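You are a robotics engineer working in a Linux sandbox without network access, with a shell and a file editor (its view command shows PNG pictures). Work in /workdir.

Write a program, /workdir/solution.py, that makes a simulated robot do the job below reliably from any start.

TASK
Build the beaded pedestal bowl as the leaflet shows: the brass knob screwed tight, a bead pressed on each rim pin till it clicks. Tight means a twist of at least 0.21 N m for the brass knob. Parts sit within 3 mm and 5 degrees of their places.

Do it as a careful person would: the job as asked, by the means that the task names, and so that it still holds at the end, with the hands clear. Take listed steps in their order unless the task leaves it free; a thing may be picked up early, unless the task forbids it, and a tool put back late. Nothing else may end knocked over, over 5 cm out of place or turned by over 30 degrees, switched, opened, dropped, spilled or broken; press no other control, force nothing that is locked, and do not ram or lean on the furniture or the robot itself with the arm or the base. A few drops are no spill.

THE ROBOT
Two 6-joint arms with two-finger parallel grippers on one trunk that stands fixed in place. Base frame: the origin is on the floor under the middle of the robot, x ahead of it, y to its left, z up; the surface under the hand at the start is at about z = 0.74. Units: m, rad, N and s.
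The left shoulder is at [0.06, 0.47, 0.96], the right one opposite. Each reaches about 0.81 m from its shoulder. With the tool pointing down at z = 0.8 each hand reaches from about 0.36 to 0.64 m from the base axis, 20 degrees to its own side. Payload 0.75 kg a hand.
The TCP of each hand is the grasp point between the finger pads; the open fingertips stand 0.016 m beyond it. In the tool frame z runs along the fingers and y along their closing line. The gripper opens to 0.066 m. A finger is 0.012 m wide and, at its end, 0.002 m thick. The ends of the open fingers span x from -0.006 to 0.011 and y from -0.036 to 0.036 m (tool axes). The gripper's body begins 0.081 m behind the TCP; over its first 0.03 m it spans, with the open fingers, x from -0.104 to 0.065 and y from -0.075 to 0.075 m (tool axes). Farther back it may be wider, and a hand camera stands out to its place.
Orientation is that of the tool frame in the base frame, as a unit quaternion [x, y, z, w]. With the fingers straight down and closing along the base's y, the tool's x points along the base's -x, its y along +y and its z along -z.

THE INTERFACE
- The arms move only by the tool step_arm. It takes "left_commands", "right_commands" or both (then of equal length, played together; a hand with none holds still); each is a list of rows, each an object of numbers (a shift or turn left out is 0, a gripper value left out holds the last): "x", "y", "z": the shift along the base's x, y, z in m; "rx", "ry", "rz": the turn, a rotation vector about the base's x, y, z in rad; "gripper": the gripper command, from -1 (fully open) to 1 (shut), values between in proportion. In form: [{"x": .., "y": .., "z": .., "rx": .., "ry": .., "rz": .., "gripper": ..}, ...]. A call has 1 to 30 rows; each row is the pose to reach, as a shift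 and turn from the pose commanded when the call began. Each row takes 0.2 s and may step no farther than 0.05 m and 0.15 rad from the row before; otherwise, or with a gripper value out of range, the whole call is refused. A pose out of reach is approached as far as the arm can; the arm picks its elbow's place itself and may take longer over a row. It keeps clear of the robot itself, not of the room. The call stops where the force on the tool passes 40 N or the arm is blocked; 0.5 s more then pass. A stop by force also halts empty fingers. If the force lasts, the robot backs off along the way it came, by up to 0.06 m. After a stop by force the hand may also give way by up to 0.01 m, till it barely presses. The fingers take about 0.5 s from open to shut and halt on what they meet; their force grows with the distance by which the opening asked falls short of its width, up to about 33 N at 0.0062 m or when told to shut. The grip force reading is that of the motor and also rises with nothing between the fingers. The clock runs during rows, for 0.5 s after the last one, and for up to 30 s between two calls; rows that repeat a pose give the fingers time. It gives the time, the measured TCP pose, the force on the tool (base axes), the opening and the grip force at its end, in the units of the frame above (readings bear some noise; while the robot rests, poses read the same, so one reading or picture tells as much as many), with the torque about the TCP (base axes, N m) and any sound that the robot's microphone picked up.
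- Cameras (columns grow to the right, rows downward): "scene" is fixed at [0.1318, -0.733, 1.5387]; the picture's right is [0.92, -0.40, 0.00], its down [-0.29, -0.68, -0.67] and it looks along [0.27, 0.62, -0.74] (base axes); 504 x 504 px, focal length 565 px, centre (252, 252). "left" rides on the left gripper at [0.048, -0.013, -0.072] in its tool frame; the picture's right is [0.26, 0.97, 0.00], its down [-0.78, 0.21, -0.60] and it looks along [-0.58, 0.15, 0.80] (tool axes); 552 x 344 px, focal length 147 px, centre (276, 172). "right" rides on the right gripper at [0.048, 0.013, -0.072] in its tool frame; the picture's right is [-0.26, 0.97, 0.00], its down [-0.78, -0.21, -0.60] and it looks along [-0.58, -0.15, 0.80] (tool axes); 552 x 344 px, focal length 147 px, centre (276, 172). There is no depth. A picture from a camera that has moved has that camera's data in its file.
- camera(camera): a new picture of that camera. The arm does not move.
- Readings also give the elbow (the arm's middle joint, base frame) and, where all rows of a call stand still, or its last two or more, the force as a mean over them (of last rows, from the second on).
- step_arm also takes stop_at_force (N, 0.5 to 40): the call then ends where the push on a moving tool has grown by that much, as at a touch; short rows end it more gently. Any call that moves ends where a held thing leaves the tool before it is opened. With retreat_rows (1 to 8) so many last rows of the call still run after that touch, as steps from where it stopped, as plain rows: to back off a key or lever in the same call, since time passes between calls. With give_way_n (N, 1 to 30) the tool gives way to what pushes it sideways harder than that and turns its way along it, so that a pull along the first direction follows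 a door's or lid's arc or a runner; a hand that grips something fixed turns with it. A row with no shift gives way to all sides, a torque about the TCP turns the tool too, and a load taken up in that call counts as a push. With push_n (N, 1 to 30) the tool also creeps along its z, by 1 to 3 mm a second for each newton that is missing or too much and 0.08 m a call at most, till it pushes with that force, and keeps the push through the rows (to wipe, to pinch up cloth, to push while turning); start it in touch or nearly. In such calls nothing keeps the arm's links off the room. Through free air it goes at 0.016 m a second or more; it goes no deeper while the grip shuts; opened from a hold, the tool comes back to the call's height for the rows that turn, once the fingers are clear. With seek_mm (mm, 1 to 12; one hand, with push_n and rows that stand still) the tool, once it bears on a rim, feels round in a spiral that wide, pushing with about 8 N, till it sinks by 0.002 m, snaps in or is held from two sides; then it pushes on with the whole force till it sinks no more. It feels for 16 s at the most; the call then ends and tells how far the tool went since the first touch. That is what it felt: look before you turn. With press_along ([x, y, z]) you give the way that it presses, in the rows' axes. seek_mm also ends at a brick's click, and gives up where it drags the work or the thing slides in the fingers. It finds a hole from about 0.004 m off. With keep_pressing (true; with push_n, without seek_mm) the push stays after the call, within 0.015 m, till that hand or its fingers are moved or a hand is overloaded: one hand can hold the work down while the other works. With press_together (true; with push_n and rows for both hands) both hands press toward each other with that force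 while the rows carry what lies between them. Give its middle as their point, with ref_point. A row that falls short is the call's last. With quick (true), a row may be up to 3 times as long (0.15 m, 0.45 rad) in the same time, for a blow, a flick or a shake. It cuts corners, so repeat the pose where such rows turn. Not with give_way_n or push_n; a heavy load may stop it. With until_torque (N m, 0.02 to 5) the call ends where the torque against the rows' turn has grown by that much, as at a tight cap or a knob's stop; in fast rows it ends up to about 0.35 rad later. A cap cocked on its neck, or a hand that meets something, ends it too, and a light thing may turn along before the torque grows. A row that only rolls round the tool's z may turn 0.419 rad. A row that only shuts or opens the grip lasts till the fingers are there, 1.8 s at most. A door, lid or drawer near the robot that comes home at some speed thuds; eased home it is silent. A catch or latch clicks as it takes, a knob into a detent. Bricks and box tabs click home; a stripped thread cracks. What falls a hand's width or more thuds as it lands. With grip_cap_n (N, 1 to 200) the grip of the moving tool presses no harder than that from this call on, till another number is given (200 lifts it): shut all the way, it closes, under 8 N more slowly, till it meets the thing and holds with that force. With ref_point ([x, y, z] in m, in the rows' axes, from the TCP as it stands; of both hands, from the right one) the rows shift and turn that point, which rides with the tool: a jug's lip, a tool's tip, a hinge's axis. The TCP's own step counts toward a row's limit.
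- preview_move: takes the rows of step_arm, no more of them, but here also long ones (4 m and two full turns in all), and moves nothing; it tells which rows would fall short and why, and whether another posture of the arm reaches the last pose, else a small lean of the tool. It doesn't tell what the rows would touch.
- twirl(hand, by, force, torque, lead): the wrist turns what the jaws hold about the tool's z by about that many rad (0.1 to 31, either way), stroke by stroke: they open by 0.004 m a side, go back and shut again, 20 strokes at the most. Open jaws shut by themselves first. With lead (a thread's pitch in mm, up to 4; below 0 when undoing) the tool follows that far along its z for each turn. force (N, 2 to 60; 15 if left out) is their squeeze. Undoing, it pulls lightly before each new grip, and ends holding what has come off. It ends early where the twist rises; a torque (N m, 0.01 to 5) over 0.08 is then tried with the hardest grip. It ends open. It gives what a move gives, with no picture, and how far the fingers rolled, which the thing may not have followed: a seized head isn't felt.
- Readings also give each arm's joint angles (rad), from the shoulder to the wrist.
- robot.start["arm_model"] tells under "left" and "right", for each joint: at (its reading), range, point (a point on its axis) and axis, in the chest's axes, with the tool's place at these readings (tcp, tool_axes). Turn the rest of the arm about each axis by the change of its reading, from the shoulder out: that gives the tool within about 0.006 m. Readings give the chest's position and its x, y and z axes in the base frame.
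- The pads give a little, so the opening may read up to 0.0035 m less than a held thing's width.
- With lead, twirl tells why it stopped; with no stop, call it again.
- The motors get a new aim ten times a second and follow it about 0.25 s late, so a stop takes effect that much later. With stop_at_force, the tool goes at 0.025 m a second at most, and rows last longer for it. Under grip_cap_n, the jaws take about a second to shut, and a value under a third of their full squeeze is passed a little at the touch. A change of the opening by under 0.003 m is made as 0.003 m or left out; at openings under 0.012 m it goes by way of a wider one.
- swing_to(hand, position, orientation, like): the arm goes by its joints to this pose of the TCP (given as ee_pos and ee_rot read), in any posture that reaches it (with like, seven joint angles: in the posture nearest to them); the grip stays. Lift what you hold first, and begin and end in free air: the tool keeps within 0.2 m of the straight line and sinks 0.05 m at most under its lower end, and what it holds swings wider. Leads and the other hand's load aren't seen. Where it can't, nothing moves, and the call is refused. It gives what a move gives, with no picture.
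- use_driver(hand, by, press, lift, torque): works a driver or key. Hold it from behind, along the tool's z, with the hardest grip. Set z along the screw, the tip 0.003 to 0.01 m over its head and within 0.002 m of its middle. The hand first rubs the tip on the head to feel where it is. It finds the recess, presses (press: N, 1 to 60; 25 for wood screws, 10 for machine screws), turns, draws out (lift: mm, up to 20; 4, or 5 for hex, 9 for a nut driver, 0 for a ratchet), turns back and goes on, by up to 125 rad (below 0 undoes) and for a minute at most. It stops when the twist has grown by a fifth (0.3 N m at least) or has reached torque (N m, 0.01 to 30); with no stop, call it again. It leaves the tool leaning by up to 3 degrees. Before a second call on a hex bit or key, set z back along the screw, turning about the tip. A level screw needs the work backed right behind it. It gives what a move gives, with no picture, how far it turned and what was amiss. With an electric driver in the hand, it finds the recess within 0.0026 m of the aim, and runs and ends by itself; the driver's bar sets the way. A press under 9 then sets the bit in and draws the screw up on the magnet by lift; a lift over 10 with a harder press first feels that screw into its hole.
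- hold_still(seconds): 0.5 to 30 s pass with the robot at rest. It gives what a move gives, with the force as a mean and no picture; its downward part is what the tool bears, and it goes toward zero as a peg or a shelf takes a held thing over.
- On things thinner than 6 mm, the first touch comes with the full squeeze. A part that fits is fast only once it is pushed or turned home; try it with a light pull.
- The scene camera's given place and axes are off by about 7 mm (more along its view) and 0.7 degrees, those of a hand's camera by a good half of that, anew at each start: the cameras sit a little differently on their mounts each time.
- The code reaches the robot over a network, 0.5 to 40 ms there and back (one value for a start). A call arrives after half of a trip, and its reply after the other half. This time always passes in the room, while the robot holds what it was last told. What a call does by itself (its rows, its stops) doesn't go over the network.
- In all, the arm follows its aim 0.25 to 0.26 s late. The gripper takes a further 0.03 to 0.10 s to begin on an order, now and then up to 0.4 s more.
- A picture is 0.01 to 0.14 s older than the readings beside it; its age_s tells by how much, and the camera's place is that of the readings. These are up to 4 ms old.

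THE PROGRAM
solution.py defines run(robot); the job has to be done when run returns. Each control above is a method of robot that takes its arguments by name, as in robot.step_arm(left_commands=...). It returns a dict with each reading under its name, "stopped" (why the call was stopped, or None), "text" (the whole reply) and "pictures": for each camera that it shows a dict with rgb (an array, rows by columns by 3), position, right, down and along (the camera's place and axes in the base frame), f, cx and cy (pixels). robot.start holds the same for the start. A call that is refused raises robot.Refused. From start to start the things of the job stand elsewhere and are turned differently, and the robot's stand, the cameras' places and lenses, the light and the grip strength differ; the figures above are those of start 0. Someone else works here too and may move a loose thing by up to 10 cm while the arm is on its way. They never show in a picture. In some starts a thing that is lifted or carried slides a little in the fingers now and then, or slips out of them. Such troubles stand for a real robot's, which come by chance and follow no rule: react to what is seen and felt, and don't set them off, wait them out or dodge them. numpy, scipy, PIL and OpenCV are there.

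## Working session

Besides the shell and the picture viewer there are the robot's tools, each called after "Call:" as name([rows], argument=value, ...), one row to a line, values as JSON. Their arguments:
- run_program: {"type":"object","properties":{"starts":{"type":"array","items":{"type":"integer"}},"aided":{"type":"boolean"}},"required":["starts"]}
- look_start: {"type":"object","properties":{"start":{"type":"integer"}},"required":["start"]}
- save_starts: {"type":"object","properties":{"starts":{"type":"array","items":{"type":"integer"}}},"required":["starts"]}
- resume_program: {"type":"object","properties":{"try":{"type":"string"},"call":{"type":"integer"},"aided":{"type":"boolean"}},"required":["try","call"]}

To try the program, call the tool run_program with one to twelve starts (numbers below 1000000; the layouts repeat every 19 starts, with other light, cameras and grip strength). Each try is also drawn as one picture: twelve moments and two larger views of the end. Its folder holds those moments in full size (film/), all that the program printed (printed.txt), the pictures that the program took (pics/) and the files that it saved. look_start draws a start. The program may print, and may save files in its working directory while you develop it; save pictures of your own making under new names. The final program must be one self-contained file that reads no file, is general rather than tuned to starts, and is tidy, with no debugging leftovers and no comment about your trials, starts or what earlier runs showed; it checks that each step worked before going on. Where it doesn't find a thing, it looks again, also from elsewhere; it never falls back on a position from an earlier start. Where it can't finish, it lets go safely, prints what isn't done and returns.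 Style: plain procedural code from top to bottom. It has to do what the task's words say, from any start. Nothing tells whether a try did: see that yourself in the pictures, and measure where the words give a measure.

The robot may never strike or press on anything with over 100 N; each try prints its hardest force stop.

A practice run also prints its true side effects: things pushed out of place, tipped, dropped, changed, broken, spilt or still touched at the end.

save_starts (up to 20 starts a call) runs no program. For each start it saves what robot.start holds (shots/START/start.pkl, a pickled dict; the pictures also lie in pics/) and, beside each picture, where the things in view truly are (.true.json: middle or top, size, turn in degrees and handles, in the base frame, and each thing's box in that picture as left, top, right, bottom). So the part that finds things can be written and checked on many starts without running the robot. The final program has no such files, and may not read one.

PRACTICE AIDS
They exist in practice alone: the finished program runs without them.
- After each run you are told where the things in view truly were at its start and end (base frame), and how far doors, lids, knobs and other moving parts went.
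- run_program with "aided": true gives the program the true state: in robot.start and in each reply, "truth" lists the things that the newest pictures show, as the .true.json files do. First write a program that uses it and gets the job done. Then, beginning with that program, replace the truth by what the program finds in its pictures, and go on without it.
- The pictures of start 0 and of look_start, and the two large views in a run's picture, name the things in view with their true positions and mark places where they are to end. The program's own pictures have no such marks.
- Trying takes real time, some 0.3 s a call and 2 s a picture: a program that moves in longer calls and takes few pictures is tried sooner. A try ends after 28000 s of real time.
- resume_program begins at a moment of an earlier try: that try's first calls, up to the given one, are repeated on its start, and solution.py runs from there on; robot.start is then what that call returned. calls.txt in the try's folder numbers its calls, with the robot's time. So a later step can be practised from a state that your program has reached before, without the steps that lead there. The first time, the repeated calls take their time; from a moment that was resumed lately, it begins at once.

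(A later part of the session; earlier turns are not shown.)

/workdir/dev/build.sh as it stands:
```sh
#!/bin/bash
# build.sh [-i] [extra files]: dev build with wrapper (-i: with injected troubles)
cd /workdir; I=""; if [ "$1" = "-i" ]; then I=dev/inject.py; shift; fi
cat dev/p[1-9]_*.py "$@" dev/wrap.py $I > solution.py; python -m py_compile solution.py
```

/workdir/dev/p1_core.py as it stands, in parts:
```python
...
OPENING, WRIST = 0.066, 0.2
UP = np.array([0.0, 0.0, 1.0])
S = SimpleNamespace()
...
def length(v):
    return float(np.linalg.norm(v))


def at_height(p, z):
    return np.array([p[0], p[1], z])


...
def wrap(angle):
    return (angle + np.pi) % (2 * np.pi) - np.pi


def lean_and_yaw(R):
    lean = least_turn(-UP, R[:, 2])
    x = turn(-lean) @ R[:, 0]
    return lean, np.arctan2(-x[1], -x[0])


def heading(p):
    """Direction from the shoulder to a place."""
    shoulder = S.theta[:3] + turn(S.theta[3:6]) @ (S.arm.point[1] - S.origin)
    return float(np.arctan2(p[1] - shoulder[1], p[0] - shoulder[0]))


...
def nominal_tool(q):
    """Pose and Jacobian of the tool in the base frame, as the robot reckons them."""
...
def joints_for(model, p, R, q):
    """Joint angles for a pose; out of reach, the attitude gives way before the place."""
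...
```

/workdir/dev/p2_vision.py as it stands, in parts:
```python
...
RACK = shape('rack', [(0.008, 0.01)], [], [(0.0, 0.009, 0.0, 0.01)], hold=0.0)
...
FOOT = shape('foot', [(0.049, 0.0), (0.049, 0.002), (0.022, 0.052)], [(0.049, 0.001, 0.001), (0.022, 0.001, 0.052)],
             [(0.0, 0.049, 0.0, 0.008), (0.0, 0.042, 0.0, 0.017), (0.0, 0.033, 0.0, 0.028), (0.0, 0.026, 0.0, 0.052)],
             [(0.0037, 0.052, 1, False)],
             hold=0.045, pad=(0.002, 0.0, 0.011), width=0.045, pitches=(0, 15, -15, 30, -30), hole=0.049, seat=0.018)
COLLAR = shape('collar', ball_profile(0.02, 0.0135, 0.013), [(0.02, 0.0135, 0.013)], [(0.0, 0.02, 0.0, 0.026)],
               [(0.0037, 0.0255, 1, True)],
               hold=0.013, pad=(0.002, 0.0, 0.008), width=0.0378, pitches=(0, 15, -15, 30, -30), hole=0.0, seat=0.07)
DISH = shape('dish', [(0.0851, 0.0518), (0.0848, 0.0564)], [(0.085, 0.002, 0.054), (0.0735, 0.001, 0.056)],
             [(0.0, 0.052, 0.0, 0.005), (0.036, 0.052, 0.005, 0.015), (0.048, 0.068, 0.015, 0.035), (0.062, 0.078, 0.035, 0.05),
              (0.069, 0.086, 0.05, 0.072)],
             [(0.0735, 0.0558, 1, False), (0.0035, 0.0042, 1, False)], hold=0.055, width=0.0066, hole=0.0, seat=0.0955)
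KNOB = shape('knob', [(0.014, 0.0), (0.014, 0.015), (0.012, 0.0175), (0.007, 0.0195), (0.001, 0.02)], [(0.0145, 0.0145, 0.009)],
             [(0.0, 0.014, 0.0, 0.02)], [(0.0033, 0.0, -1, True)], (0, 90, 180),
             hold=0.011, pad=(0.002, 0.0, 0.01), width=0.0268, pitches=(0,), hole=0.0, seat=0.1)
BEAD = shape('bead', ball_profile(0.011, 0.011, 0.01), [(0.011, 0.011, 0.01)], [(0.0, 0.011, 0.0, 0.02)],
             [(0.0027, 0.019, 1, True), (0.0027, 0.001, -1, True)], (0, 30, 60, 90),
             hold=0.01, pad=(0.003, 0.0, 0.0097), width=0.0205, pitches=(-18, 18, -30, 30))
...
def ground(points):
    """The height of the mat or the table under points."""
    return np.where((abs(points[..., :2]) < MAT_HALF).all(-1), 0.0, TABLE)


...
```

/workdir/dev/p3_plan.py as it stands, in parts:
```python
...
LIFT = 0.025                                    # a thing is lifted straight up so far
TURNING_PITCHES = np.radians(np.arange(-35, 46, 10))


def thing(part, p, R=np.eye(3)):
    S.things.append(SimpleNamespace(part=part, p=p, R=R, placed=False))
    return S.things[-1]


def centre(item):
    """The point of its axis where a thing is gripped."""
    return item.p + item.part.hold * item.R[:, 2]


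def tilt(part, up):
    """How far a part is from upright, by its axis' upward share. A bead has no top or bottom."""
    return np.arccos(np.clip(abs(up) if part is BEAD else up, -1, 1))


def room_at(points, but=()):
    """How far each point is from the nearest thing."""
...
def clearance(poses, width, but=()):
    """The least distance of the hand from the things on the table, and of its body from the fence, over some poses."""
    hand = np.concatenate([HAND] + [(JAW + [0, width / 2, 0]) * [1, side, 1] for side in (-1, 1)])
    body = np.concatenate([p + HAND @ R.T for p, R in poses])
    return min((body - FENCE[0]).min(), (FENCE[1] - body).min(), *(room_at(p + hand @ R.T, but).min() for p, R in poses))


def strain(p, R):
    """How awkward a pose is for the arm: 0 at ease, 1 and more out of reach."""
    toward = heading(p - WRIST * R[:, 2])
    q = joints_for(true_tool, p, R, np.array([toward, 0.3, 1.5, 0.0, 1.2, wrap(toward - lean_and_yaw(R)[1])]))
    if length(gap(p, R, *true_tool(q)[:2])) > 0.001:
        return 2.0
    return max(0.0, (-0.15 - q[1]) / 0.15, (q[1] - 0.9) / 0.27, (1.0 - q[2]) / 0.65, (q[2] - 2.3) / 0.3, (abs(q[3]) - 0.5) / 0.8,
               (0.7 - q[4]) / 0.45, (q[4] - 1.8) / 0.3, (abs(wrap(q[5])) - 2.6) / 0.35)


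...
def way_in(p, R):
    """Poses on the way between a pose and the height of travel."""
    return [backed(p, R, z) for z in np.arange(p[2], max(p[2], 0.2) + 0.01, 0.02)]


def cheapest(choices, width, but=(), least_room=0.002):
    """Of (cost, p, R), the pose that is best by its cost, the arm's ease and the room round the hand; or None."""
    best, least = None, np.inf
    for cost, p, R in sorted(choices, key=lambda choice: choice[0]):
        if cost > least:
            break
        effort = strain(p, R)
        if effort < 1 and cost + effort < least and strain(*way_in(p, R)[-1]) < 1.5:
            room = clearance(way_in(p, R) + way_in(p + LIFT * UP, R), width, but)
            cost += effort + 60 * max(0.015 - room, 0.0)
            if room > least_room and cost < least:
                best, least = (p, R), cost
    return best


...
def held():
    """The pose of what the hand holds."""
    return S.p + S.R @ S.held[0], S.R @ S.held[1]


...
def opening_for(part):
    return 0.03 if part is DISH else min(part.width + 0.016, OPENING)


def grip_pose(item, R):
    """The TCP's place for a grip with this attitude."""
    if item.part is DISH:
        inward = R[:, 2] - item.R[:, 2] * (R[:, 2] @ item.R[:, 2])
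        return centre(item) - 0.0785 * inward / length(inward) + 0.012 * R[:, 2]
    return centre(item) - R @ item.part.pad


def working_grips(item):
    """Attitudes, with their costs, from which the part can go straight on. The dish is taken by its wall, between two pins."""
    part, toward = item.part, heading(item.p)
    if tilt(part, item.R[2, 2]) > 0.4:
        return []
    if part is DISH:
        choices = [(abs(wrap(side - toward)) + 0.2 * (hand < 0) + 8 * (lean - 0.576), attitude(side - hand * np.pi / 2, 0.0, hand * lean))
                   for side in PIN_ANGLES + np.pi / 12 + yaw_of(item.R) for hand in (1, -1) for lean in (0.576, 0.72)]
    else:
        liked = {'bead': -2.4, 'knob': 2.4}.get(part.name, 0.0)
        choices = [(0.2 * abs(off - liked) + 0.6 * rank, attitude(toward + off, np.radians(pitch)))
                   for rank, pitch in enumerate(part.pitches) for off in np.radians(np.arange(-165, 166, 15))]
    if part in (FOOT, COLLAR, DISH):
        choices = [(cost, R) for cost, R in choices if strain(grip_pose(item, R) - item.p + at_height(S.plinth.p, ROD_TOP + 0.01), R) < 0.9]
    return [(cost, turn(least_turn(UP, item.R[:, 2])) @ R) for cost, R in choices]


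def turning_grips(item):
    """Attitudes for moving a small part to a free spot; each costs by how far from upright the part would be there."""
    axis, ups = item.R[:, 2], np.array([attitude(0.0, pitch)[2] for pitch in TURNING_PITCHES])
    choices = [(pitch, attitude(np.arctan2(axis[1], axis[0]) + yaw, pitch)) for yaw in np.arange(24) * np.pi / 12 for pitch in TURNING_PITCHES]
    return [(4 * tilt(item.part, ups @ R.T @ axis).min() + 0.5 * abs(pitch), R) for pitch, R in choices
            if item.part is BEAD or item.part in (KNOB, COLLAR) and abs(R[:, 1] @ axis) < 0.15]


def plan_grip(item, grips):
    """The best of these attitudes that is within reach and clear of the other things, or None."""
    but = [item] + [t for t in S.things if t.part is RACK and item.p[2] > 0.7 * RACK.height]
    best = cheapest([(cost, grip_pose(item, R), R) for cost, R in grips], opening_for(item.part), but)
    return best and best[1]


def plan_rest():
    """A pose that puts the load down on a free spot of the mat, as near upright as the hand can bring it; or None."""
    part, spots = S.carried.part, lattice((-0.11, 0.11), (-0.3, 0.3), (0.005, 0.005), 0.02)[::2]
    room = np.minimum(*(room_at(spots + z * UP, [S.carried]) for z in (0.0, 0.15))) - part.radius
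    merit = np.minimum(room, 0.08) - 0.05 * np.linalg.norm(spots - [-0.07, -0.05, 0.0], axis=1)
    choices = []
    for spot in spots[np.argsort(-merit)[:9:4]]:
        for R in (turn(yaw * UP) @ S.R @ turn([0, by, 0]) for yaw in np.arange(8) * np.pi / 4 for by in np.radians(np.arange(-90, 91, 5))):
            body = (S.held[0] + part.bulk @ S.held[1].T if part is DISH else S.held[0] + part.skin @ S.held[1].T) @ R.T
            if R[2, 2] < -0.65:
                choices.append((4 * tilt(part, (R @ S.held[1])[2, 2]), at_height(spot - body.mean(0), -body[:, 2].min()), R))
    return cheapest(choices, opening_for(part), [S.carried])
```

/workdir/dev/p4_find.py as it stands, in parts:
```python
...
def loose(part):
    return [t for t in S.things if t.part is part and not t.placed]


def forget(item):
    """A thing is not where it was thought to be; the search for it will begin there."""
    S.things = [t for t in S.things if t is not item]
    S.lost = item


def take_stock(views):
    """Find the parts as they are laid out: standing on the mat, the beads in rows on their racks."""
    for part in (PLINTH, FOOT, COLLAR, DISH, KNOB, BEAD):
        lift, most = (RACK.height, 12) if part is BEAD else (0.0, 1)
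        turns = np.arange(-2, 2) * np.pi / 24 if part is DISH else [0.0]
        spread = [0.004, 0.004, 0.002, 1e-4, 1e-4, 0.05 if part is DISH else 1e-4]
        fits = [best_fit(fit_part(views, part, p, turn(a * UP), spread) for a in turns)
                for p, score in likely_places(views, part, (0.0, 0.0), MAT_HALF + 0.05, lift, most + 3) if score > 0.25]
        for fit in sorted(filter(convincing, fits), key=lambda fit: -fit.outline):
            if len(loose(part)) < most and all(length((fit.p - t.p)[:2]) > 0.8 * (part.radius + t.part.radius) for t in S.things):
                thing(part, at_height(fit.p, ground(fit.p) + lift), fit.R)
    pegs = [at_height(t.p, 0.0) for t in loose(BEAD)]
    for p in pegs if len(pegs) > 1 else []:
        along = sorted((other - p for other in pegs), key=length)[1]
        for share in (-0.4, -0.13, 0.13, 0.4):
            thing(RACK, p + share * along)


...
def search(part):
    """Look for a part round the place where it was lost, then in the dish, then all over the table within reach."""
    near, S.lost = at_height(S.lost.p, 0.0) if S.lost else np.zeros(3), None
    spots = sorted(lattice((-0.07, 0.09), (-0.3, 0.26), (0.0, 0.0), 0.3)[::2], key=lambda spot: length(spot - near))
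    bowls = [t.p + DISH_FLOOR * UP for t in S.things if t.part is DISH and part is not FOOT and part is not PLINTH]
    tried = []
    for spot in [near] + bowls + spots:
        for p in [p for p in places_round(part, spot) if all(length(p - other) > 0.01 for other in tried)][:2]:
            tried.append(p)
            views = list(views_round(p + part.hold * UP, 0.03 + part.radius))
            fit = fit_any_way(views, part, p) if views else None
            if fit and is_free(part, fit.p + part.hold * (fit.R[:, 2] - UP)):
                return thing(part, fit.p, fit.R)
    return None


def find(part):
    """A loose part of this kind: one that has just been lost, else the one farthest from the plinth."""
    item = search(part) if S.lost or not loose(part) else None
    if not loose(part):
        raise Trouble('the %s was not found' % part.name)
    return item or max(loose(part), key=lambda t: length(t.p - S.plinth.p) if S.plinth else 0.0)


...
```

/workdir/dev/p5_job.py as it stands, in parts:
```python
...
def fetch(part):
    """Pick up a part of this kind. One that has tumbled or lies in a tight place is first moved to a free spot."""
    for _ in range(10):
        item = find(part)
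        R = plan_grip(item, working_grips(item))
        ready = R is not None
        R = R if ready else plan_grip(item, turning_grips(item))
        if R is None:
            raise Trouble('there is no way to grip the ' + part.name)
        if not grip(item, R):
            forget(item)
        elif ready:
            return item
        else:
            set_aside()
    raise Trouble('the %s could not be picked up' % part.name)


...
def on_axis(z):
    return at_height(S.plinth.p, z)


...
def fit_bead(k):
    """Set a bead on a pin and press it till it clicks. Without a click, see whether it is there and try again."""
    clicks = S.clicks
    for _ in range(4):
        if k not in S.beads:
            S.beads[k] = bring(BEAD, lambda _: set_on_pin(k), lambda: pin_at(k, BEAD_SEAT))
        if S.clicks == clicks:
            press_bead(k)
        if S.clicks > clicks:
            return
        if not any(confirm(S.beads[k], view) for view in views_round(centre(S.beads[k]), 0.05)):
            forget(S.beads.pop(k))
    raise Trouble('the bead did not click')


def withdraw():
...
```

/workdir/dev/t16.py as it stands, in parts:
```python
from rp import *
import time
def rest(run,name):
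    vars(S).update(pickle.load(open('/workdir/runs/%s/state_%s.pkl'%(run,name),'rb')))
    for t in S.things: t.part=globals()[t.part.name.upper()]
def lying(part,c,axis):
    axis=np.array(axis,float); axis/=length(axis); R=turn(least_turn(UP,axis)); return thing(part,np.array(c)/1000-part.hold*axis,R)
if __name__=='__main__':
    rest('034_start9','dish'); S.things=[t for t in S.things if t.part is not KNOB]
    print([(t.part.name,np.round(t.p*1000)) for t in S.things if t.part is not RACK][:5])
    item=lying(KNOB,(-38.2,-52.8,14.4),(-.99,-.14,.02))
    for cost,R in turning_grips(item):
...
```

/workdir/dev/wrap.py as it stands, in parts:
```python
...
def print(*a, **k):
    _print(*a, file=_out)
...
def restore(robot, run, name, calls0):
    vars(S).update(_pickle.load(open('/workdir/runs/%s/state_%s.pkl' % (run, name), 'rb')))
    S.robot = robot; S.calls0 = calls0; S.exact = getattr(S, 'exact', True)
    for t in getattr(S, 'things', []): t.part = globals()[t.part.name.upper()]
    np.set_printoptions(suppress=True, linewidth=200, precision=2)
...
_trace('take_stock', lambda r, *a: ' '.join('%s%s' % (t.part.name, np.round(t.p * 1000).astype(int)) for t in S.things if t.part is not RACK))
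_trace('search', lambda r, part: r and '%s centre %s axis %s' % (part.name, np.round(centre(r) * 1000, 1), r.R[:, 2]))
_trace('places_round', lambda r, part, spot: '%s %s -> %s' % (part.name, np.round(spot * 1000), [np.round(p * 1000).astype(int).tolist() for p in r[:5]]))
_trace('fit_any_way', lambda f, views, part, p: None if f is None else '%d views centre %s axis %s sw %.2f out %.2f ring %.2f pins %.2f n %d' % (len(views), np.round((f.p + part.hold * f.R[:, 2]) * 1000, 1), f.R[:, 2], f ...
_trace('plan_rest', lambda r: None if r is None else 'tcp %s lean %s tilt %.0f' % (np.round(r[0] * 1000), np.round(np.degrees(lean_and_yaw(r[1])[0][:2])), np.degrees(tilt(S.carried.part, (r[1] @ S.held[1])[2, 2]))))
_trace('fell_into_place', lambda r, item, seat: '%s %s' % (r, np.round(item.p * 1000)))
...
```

```bash
cd /workdir/dev; python - <<'E'
s=open('p3_plan.py').read()
s=s.replace('''    return max(0.0, (-0.15 - q[1]) / 0.15, (q[1] - 0.9) / 0.27, (1.0 - q[2]) / 0.65, (q[2] - 2.3) / 0.3, (abs(q[3]) - 0.5) / 0.8,
               (0.7 - q[4]) / 0.45, (q[4] - 1.8) / 0.3, (abs(wrap(q[5])) - 2.6) / 0.35)
''','''    tcp, axes, _ = nominal_tool(q)
    near_trunk = max((0.28 - tcp[0]) / 0.06, (0.29 - length((tcp - WRIST * axes[:, 2])[:2])) / 0.04)
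    return max(0.0, near_trunk, (-0.15 - q[1]) / 0.15, (q[1] - 0.9) / 0.27, (1.0 - q[2]) / 0.65, (q[2] - 2.3) / 0.3,
               (abs(q[3]) - 0.5) / 0.8, (0.7 - q[4]) / 0.45, (q[4] - 1.8) / 0.3, (abs(wrap(q[5])) - 2.6) / 0.35)
''')
open('p3_plan.py','w').write(s)
E
cat > t17.py <<'E'
from t16 import *
part=globals()[sys.argv[1]]; st={'KNOB':'dish'}.get(sys.argv[1],'stock'); step=0.02
rest('034_start9',st); print('q5 range',S.arm.low,S.arm.high)
if part is COLLAR: t=loose(FOOT)[0]; t.p=on_axis(FOOT.seat); t.placed=True
if part is DISH:
    for P in (FOOT,COLLAR): t=loose(P)[0]; t.p=on_axis(P.seat); t.placed=True
item=loose(part)[0]; p0=item.p.copy(); t0=time.time()
ys=np.arange(-5,6)*step; print('      ',' '.join('%4d'%round(1000*(p0[1]+y)) for y in ys))
for x in ys[::-1]:
    row=[]
    for y in ys:
        item.p=p0+[x,y,0]; item.p[2]=ground(item.p)
        if np.hypot(x,y)>0.105: row.append(' '); continue
        if room_at(item.p+part.bulk,[item]).min()<0.002: row.append('#'); continue
        row.append('w' if plan_grip(item,working_grips(item)) is not None else 't' if plan_grip(item,turning_grips(item)) is not None else '-')
    print('%5d '%round(1000*(p0[0]+x)),' '.join('%4s'%c for c in row))
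print(time.time()-t0)
E
(python t17.py KNOB > /tmp/k.txt 2>&1 & python t17.py FOOT > /tmp/f.txt 2>&1; wait); cat /tmp/k.txt /tmp/f.txt; (python t17.py COLLAR > /tmp/k.txt 2>&1 & python t17.py DISH > /tmp/f.txt 2>&1; wait); cat /tmp/k.txt /tmp/f.txt
```

```text
q5 range [-3.03 -1.8   0.27 -3.03 -1.81 -3.03] [3.03 1.2  3.09 3.03 2.18 3.03]
       -150 -130 -110  -90  -70  -50  -30  -10   10   30   50
    0                         -    #    #                    
  -20               #    t    t    -    -    #    #          
  -40          #    #    t    t    t    -    -    -    t     
  -60          w    w    w    t    t    t    t    t    t     
  -80     #    #    #    w    w    t    t    t    t    t    t
 -100     #    #    #    w    w    w    w    w    w    w    w
 -120     w    w    w    w    w    w    w    w    w    w    w
 -140          w    w    w    w    w    w    w    w    w     
 -160          w    w    w    w    w    w    w    w    w     
 -180               w    w    w    w    w    w    w          
 -200                         -    -    -                    
293.0218470096588
q5 range [-3.03 -1.8   0.27 -3.03 -1.81 -3.03] [3.03 1.2  3.09 3.03 2.18 3.03]
         25   45   65   85  105  125  145  165  185  205  225
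   15                         #    w    w                    
   -5               #    #    w    w    w    #    #          
  -25          #    #    w    w    w    w    w    #    #     
  -45          #    #    w    w    w    w    w    w    #     
  -65     #    #    #    #    w    w    w    w    w    w    w
  -85     #    #    #    #    w    w    w    w    w    w    w
 -105     #    #    #    #    w    w    w    w    w    w    w
 -125          #    #    #    w    w    w    w    w    w     
 -145          #    #    w    w    w    w    w    w    w     
 -165               w    w    w    w    w    w    w          
 -185                         w    w    w                    
40.02862763404846
q5 range [-3.03 -1.8   0.27 -3.03 -1.81 -3.03] [3.03 1.2  3.09 3.03 2.18 3.03]
        -70  -50  -30  -10   10   30   50   70   90  110  130
    0                         #    #    #                    
  -20               #    #    #    #    w    w    w          
  -40          w    w    w    w    w    w    w    w    w     
  -60          w    w    w    w    w    w    w    w    w     
  -80     #    #    #    w    w    w    w    w    w    w    w
 -100     #    w    #    w    w    w    w    w    w    w    w
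 -120     #    #    #    w    w    w    w    w    w    w    w
 -140          w    w    w    w    w    w    w    w    w     
 -160          w    w    w    w    w    w    w    w    w     
 -180               w    w    w    w    w    w    w          
 -200                         -    -    -                    
65.9581036567688
q5 range [-3.03 -1.8   0.27 -3.03 -1.81 -3.03] [3.03 1.2  3.09 3.03 2.18 3.03]
        155  175  195  215  235  255  275  295  315  335  355
  150                         w    w    w                    
  130               w    w    w    w    w    -    -          
  110          w    w    w    w    w    w    w    -    -     
   90          w    w    w    w    w    w    w    w    -     
   70     w    w    w    w    w    w    w    w    w    w    -
   50     -    w    w    w    w    w    w    w    w    w    w
   30     w    -    w    w    w    w    w    w    w    w    w
   10          -    w    w    w    w    w    w    w    w     
  -10          w    w    w    w    w    w    w    w    w     
  -30               w    w    w    w    w    w    w          
  -50                         w    w    w                    
47.754204750061035
```

```bash
cd /workdir; grep -n "False" runs/03[0134]_*/trace.txt | grep confirm | cut -c1-170 | head -30; grep -n -A3 "confirm.*False" runs/031_*/trace.txt runs/030_*/trace.txt | grep -v False | cut -c1-170 | head -40
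```

```text
runs/030_start7/trace.txt:42:confirm knob False p [-100.9  -46.8    0. ] tilt [-0. -0.] sw -0.07 out 0.37 ring nan pins nan n 22 #104
runs/031_start11/trace.txt:42:confirm knob False p [-96.  -47.3  -0. ] tilt [-0.  0.] sw -0.34 out 0.53 ring nan pins nan n 33 #102
runs/031_start9/trace.txt:28:confirm dish False p [ 51.1 253.3  -0. ] tilt [0. 0.] sw -0.05 out 0.17 ring 0.14 pins 0.00 n 15 #76
runs/033_start2/trace.txt:54:confirm knob False p [-100.1  -47.2    0. ] tilt [-0.  0.] sw 0.07 out 0.35 ring nan pins nan n 25 #128
runs/033_start9/trace.txt:112:confirm knob False p [ 45.9  -1.5 105. ] tilt [-0. -0.] sw 0.09 out 0.17 ring nan pins nan n 12 #270
runs/033_start9/trace.txt:113:confirm knob False p [ 45.4  -2.7 105. ] tilt [-0. -0.] sw 0.06 out 0.10 ring nan pins nan n 7 #273
runs/033_start9/trace.txt:114:confirm knob False p [ 44.    0.3 105. ] tilt [-0.  0.] sw 0.15 out 0.08 ring nan pins nan n 6 #276
runs/034_start1/trace.txt:144:confirm bead False p [131.1  -9.7 152.5] tilt [ 0. -0.] sw 0.19 out 0.50 ring nan pins nan n 36 #426
runs/034_start1/trace.txt:145:confirm bead False p [129.7  -6.  152.5] tilt [-0.  0.] sw 0.04 out 0.49 ring nan pins nan n 41 #428
runs/034_start1/trace.txt:146:confirm bead False p [127.7 -11.3 152.5] tilt [-0. -0.] sw -0.20 out 0.46 ring nan pins nan n 33 #430
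runs/034_start11/trace.txt:54:confirm knob False p [-100.7  -47.5   -0. ] tilt [-0.  0.] sw -0.29 out 0.38 ring nan pins nan n 27 #129
runs/034_start2/trace.txt:54:confirm knob False p [-100.3  -47.6    0. ] tilt [-0.  0.] sw -0.11 out 0.39 ring nan pins nan n 28 #124
runs/034_start5/trace.txt:48:confirm knob False p [-100.8  -47.1   -0. ] tilt [-0.  0.] sw -0.09 out 0.48 ring nan pins nan n 31 #112
runs/034_start5/trace.txt:127:confirm bead False p [ -17.2 -294.7   10. ] tilt [0. 0.] sw 0.12 out 0.97 ring 0.19 pins nan n 73 #412
runs/031_start11/trace.txt-43-find_again knob [-46.3  13.6   0. ] #111
runs/031_start11/trace.txt-44-plan_grip knob None #111
runs/031_start11/trace.txt-45-Traceback (most recent call last):
--
runs/031_start9/trace.txt-29-find_again dish [-34.  267.6   0. ] #83
runs/031_start9/trace.txt-30-plan_grip dish lean [32. -8.] yaw -14 #83
runs/031_start9/trace.txt-31-confirm dish True p [-34.2 267.7  -0.1] tilt [0. 0.] sw -0.16 out 0.93 ring 1.00 pins 1.00 n 92 #86
--
runs/030_start7/trace.txt-43-find_again knob [-129.8 -103.7    0. ] #113
runs/030_start7/trace.txt-44-plan_grip knob lean [ 0. -0.] yaw -179 #113
runs/030_start7/trace.txt-45-confirm knob True p [-130.  -103.8   -0. ] tilt [0. 0.] sw -0.23 out 0.97 ring nan pins nan n 70 #116
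```

```bash
cd /workdir/dev; python - <<'E'
s=open('p3_plan.py').read()
s=s.replace("(abs(q[3]) - 0.5) / 0.8, (0.7","np.interp(abs(q[3]), (0.5, 1.2, 2.0), (0.0, 0.875, 1.0)), (0.7")
s=s.replace("np.arange(-35, 46, 10)","np.arange(-45, 46, 6)")
open('p3_plan.py','w').write(s)
E
cat > t18.py <<'E'
from t16 import *
rest('034_start9','dish'); S.things=[t for t in S.things if t.part is not KNOB]
def show(item):
    t0=time.time(); R=plan_grip(item,turning_grips(item))
    if R is None: print(np.round(centre(item)*1000),None,'%.0fs'%(time.time()-t0))
    else:
        p=grip_pose(item,R); tw=heading(p-WRIST*R[:,2]); q=joints_for(true_tool,p,R,np.array([tw,0.3,1.5,0,1.2,wrap(tw-lean_and_yaw(R)[1])]))
        print(np.round(centre(item)*1000),np.round(np.degrees(lean_and_yaw(R)[0][:2])),round(np.degrees(lean_and_yaw(R)[1])),q,'%.0fs'%(time.time()-t0))
    S.things.remove(item) if False else S.things.pop()
if __name__=='__main__':
    for c in ((0,-70),(-20,-50),(-20,-30),(-40,-10),(-40,10),(-40,30),(-30,0),(-46,14),(-30,-40)): show(lying(KNOB,(*c,11),(0,0,1)))
    show(lying(KNOB,(-38.2,-52.8,14.4),(-.99,-.14,.02)))
E
python t18.py
```

```text
[  0. -70.  11.] None 12s
[-20. -50.  11.] [ -0. -39.] 180 [ 0.97  0.52  2.18 -1.54  0.52 -0.79] 12s
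[-20. -30.  11.] None 12s
[-40. -10.  11.] [-34. -19.] 120 [ 1.07  0.83  1.47 -0.57  1.27 -0.78] 21s
[-40.  10.  11.] [-34. -19.] 120 [ 1.09  0.87  1.37 -0.56  1.33 -0.8 ] 19s
[-40.  30.  11.] [-34. -19.] 120 [ 1.11  0.93  1.25 -0.54  1.38 -0.82] 18s
[-30.   0.  11.] None 20s
[-46.  14.  11.] [-34. -19.] 120 [ 1.1   0.88  1.36 -0.55  1.33 -0.79] 17s
[-30. -40.  11.] [ 10. -38.] -165 [ 0.94  0.48  2.27 -1.95  0.42 -0.63] 21s
[-38. -53.  14.] [  5. -39.] -172 [ 0.98  0.47  2.29 -1.77  0.47 -0.67] 0s
```

```bash
cd /workdir/dev; python - <<'E'
def sub(f,*pairs):
    s=open(f).read()
    for a,b in pairs:
        assert s.count(a)==1,(f,a,s.count(a)); s=s.replace(a,b)
    open(f,'w').write(s)
sub('p3_plan.py',
('''def thing(part, p, R=np.eye(3)):
    S.things.append(SimpleNamespace(part=part, p=p, R=R, placed=False))
    return S.things[-1]
''','''def thing(part, p, R=np.eye(3), strayed=False):
    S.things.append(SimpleNamespace(part=part, p=p, R=R, strayed=strayed, placed=False))
    return S.things[-1]
'''),
('''def tilt(part, up):
    """How far a part is from upright, by its axis' upward share. A bead has no top or bottom."""
    return np.arccos(np.clip(abs(up) if part is BEAD else up, -1, 1))
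''','''def tilt(up):
    """How far a part is from upright, by its axis' upward share."""
    return np.arccos(np.clip(up, -1, 1))
'''),
("cost += effort + 60 * max(0.015 - room, 0.0)","cost += effort + 60 * max(0.015 - room, 0.0) + 1500 * max(0.002 - room, 0.0)"),
("tilt(part, item.R[2, 2])","tilt(item.R[2, 2])"),
("for lean in (0.576, 0.72)]","for lean in (0.576, 0.72, 0.86)]"),
("tilt(item.part, ups @ R.T @ axis)","tilt(ups @ R.T @ axis)"),
("tilt(part, (R @ S.held[1])[2, 2])","tilt((R @ S.held[1])[2, 2])"),
('''def plan_grip(item, grips):''','''def plan_grip(item, grips, least_room):'''),
("item.p[2] > 0.7 * RACK.height]","centre(item)[2] > 1.7 * RACK.height]"),
("opening_for(item.part), but)","opening_for(item.part), but, least_room)"),
)
sub('p4_find.py',
('''def take_stock(views):''','''def other_way_up(bead):
    """A bead has a top, but looks the same either way up: from now on take its other end for the top."""
    bead.p, bead.R, bead.placed = bead.p + BEAD.height * bead.R[:, 2], bead.R * [1, -1, -1], False


def take_stock(views):'''),
('''    near, S.lost = at_height(S.lost.p, 0.0) if S.lost else np.zeros(3), None
''','''    near, axis = (at_height(S.lost.p, 0.0), S.lost.R[:, 2]) if S.lost else (np.zeros(3), UP)
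    S.lost = None
'''),
('''                return thing(part, fit.p, fit.R)
    return None
''','''                item = thing(part, fit.p, fit.R, strayed=True)
                if part is BEAD and fit.R[:, 2] @ axis < 0:
                    other_way_up(item)
                return
'''),
('''    """A loose part of this kind: one that has just been lost, else the one farthest from the plinth."""
    item = search(part) if S.lost or not loose(part) else None
''','''    """A loose part of this kind: one that has strayed, else the one farthest from the plinth."""
    if S.lost or not loose(part):
        search(part)
'''),
("    return item or max(loose(part), key=lambda t: length(t.p - S.plinth.p) if S.plinth else 0.0)","    return max(loose(part), key=lambda t: (t.strayed, S.plinth and length(t.p - S.plinth.p)))"),
)
sub('p5_job.py',
("plan_grip(item, working_grips(item))","plan_grip(item, working_grips(item), 0.002)"),
("plan_grip(item, turning_grips(item))","plan_grip(item, turning_grips(item), -0.005)"),
('''    """Set a bead on a pin and press it till it clicks. Without a click, see whether it is there and try again."""''',
 '''    """Set a bead on a pin and press it till it clicks. Without a click it may be missing or, after a fall, upside down."""'''),
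('''            forget(S.beads.pop(k))
''','''            forget(S.beads.pop(k))
        elif S.beads[k].strayed:
            other_way_up(S.beads.pop(k))
'''),
)
sub('wrap.py',
("lambda r, part: r and '%s centre %s axis %s' % (part.name, np.round(centre(r) * 1000, 1), r.R[:, 2]))","lambda r, part: [(part.name, np.round(centre(t) * 1000, 1), t.R[:, 2]) for t in loose(part) if t.strayed])"),
("tilt(S.carried.part, (r[1]","tilt((r[1]"),
("t.part = globals()[t.part.name.upper()]","t.part = globals()[t.part.name.upper()]; t.strayed = getattr(t, 'strayed', False)"),
)
sub('t18.py',("turning_grips(item))","turning_grips(item),-0.005)"))
E
cat > t19.py <<'E'
from t18 import *
rest('034_start1','knob')
for c,a in (((73.5,-17.1,110.9),(.97,.24,0)),((50,33,111),(0,0,1)),((18,-10,111),(0,.7,.7)),((129,0,162.5),(0,0,-1)),((50,79,162.5),(0,0,-1)),((-29,0,162.5),(0,0,-1))): 
    item=lying(BEAD,c,a); R=plan_grip(item,turning_grips(item),-0.005)
    if R is not None: p=grip_pose(item,R); print('room %.1f'%(1000*clearance(way_in(p,R)+way_in(p+LIFT*UP,R),opening_for(BEAD),[item])),end=' ')
    show(item)
E
python t19.py
```

```text
room -3.3 [ 74. -17. 111.] [5. 8.] 149 [ 0.61  0.74  1.1   0.04  1.4  -2.03] 6s
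room -2.2 [ 50.  33. 111.] [32.  9.] -75 [0.55 0.64 1.4  0.56 1.06 1.53] 6s
room -3.4 [ 18. -10. 111.] [-5. 20.] -165 [ 0.69  0.81  1.    0.04  1.69 -2.74] 6s
room 8.5 [129.   0. 183.] [14. -4.] -105 [0.56 0.69 0.96 0.09 1.33 2.35] 4s
room 8.4 [ 50.  79. 183.] [  4. -14.] 15 [ 0.88  0.65  1.04 -0.25  1.27  0.63] 3s
room 9.0 [-29.   0. 183.] [-3.  1.] 75 [ 0.84  0.43  1.39 -0.12  1.4  -0.48] 2s
```

```bash
cd /workdir/dev; sed -i 's/(0,0,-1)/(0.01,0,-1)/g' t19.py; python t19.py | tail -3; cd ..; dev/build.sh
```

```text
room 4.7 [129.   0. 163.] [45. -0.] 90 [ 0.39  0.65  1.28  0.75  1.09 -1.57] 2s
room 4.6 [ 50.  79. 163.] [  0. -45.] 0 [ 1.05  0.55  1.47 -0.99  0.91  1.53] 2s
room 4.3 [-29.   0. 163.] [43. 12.] 105 [ 0.51  0.33  1.83  0.84  1.04 -1.87] 2s
```

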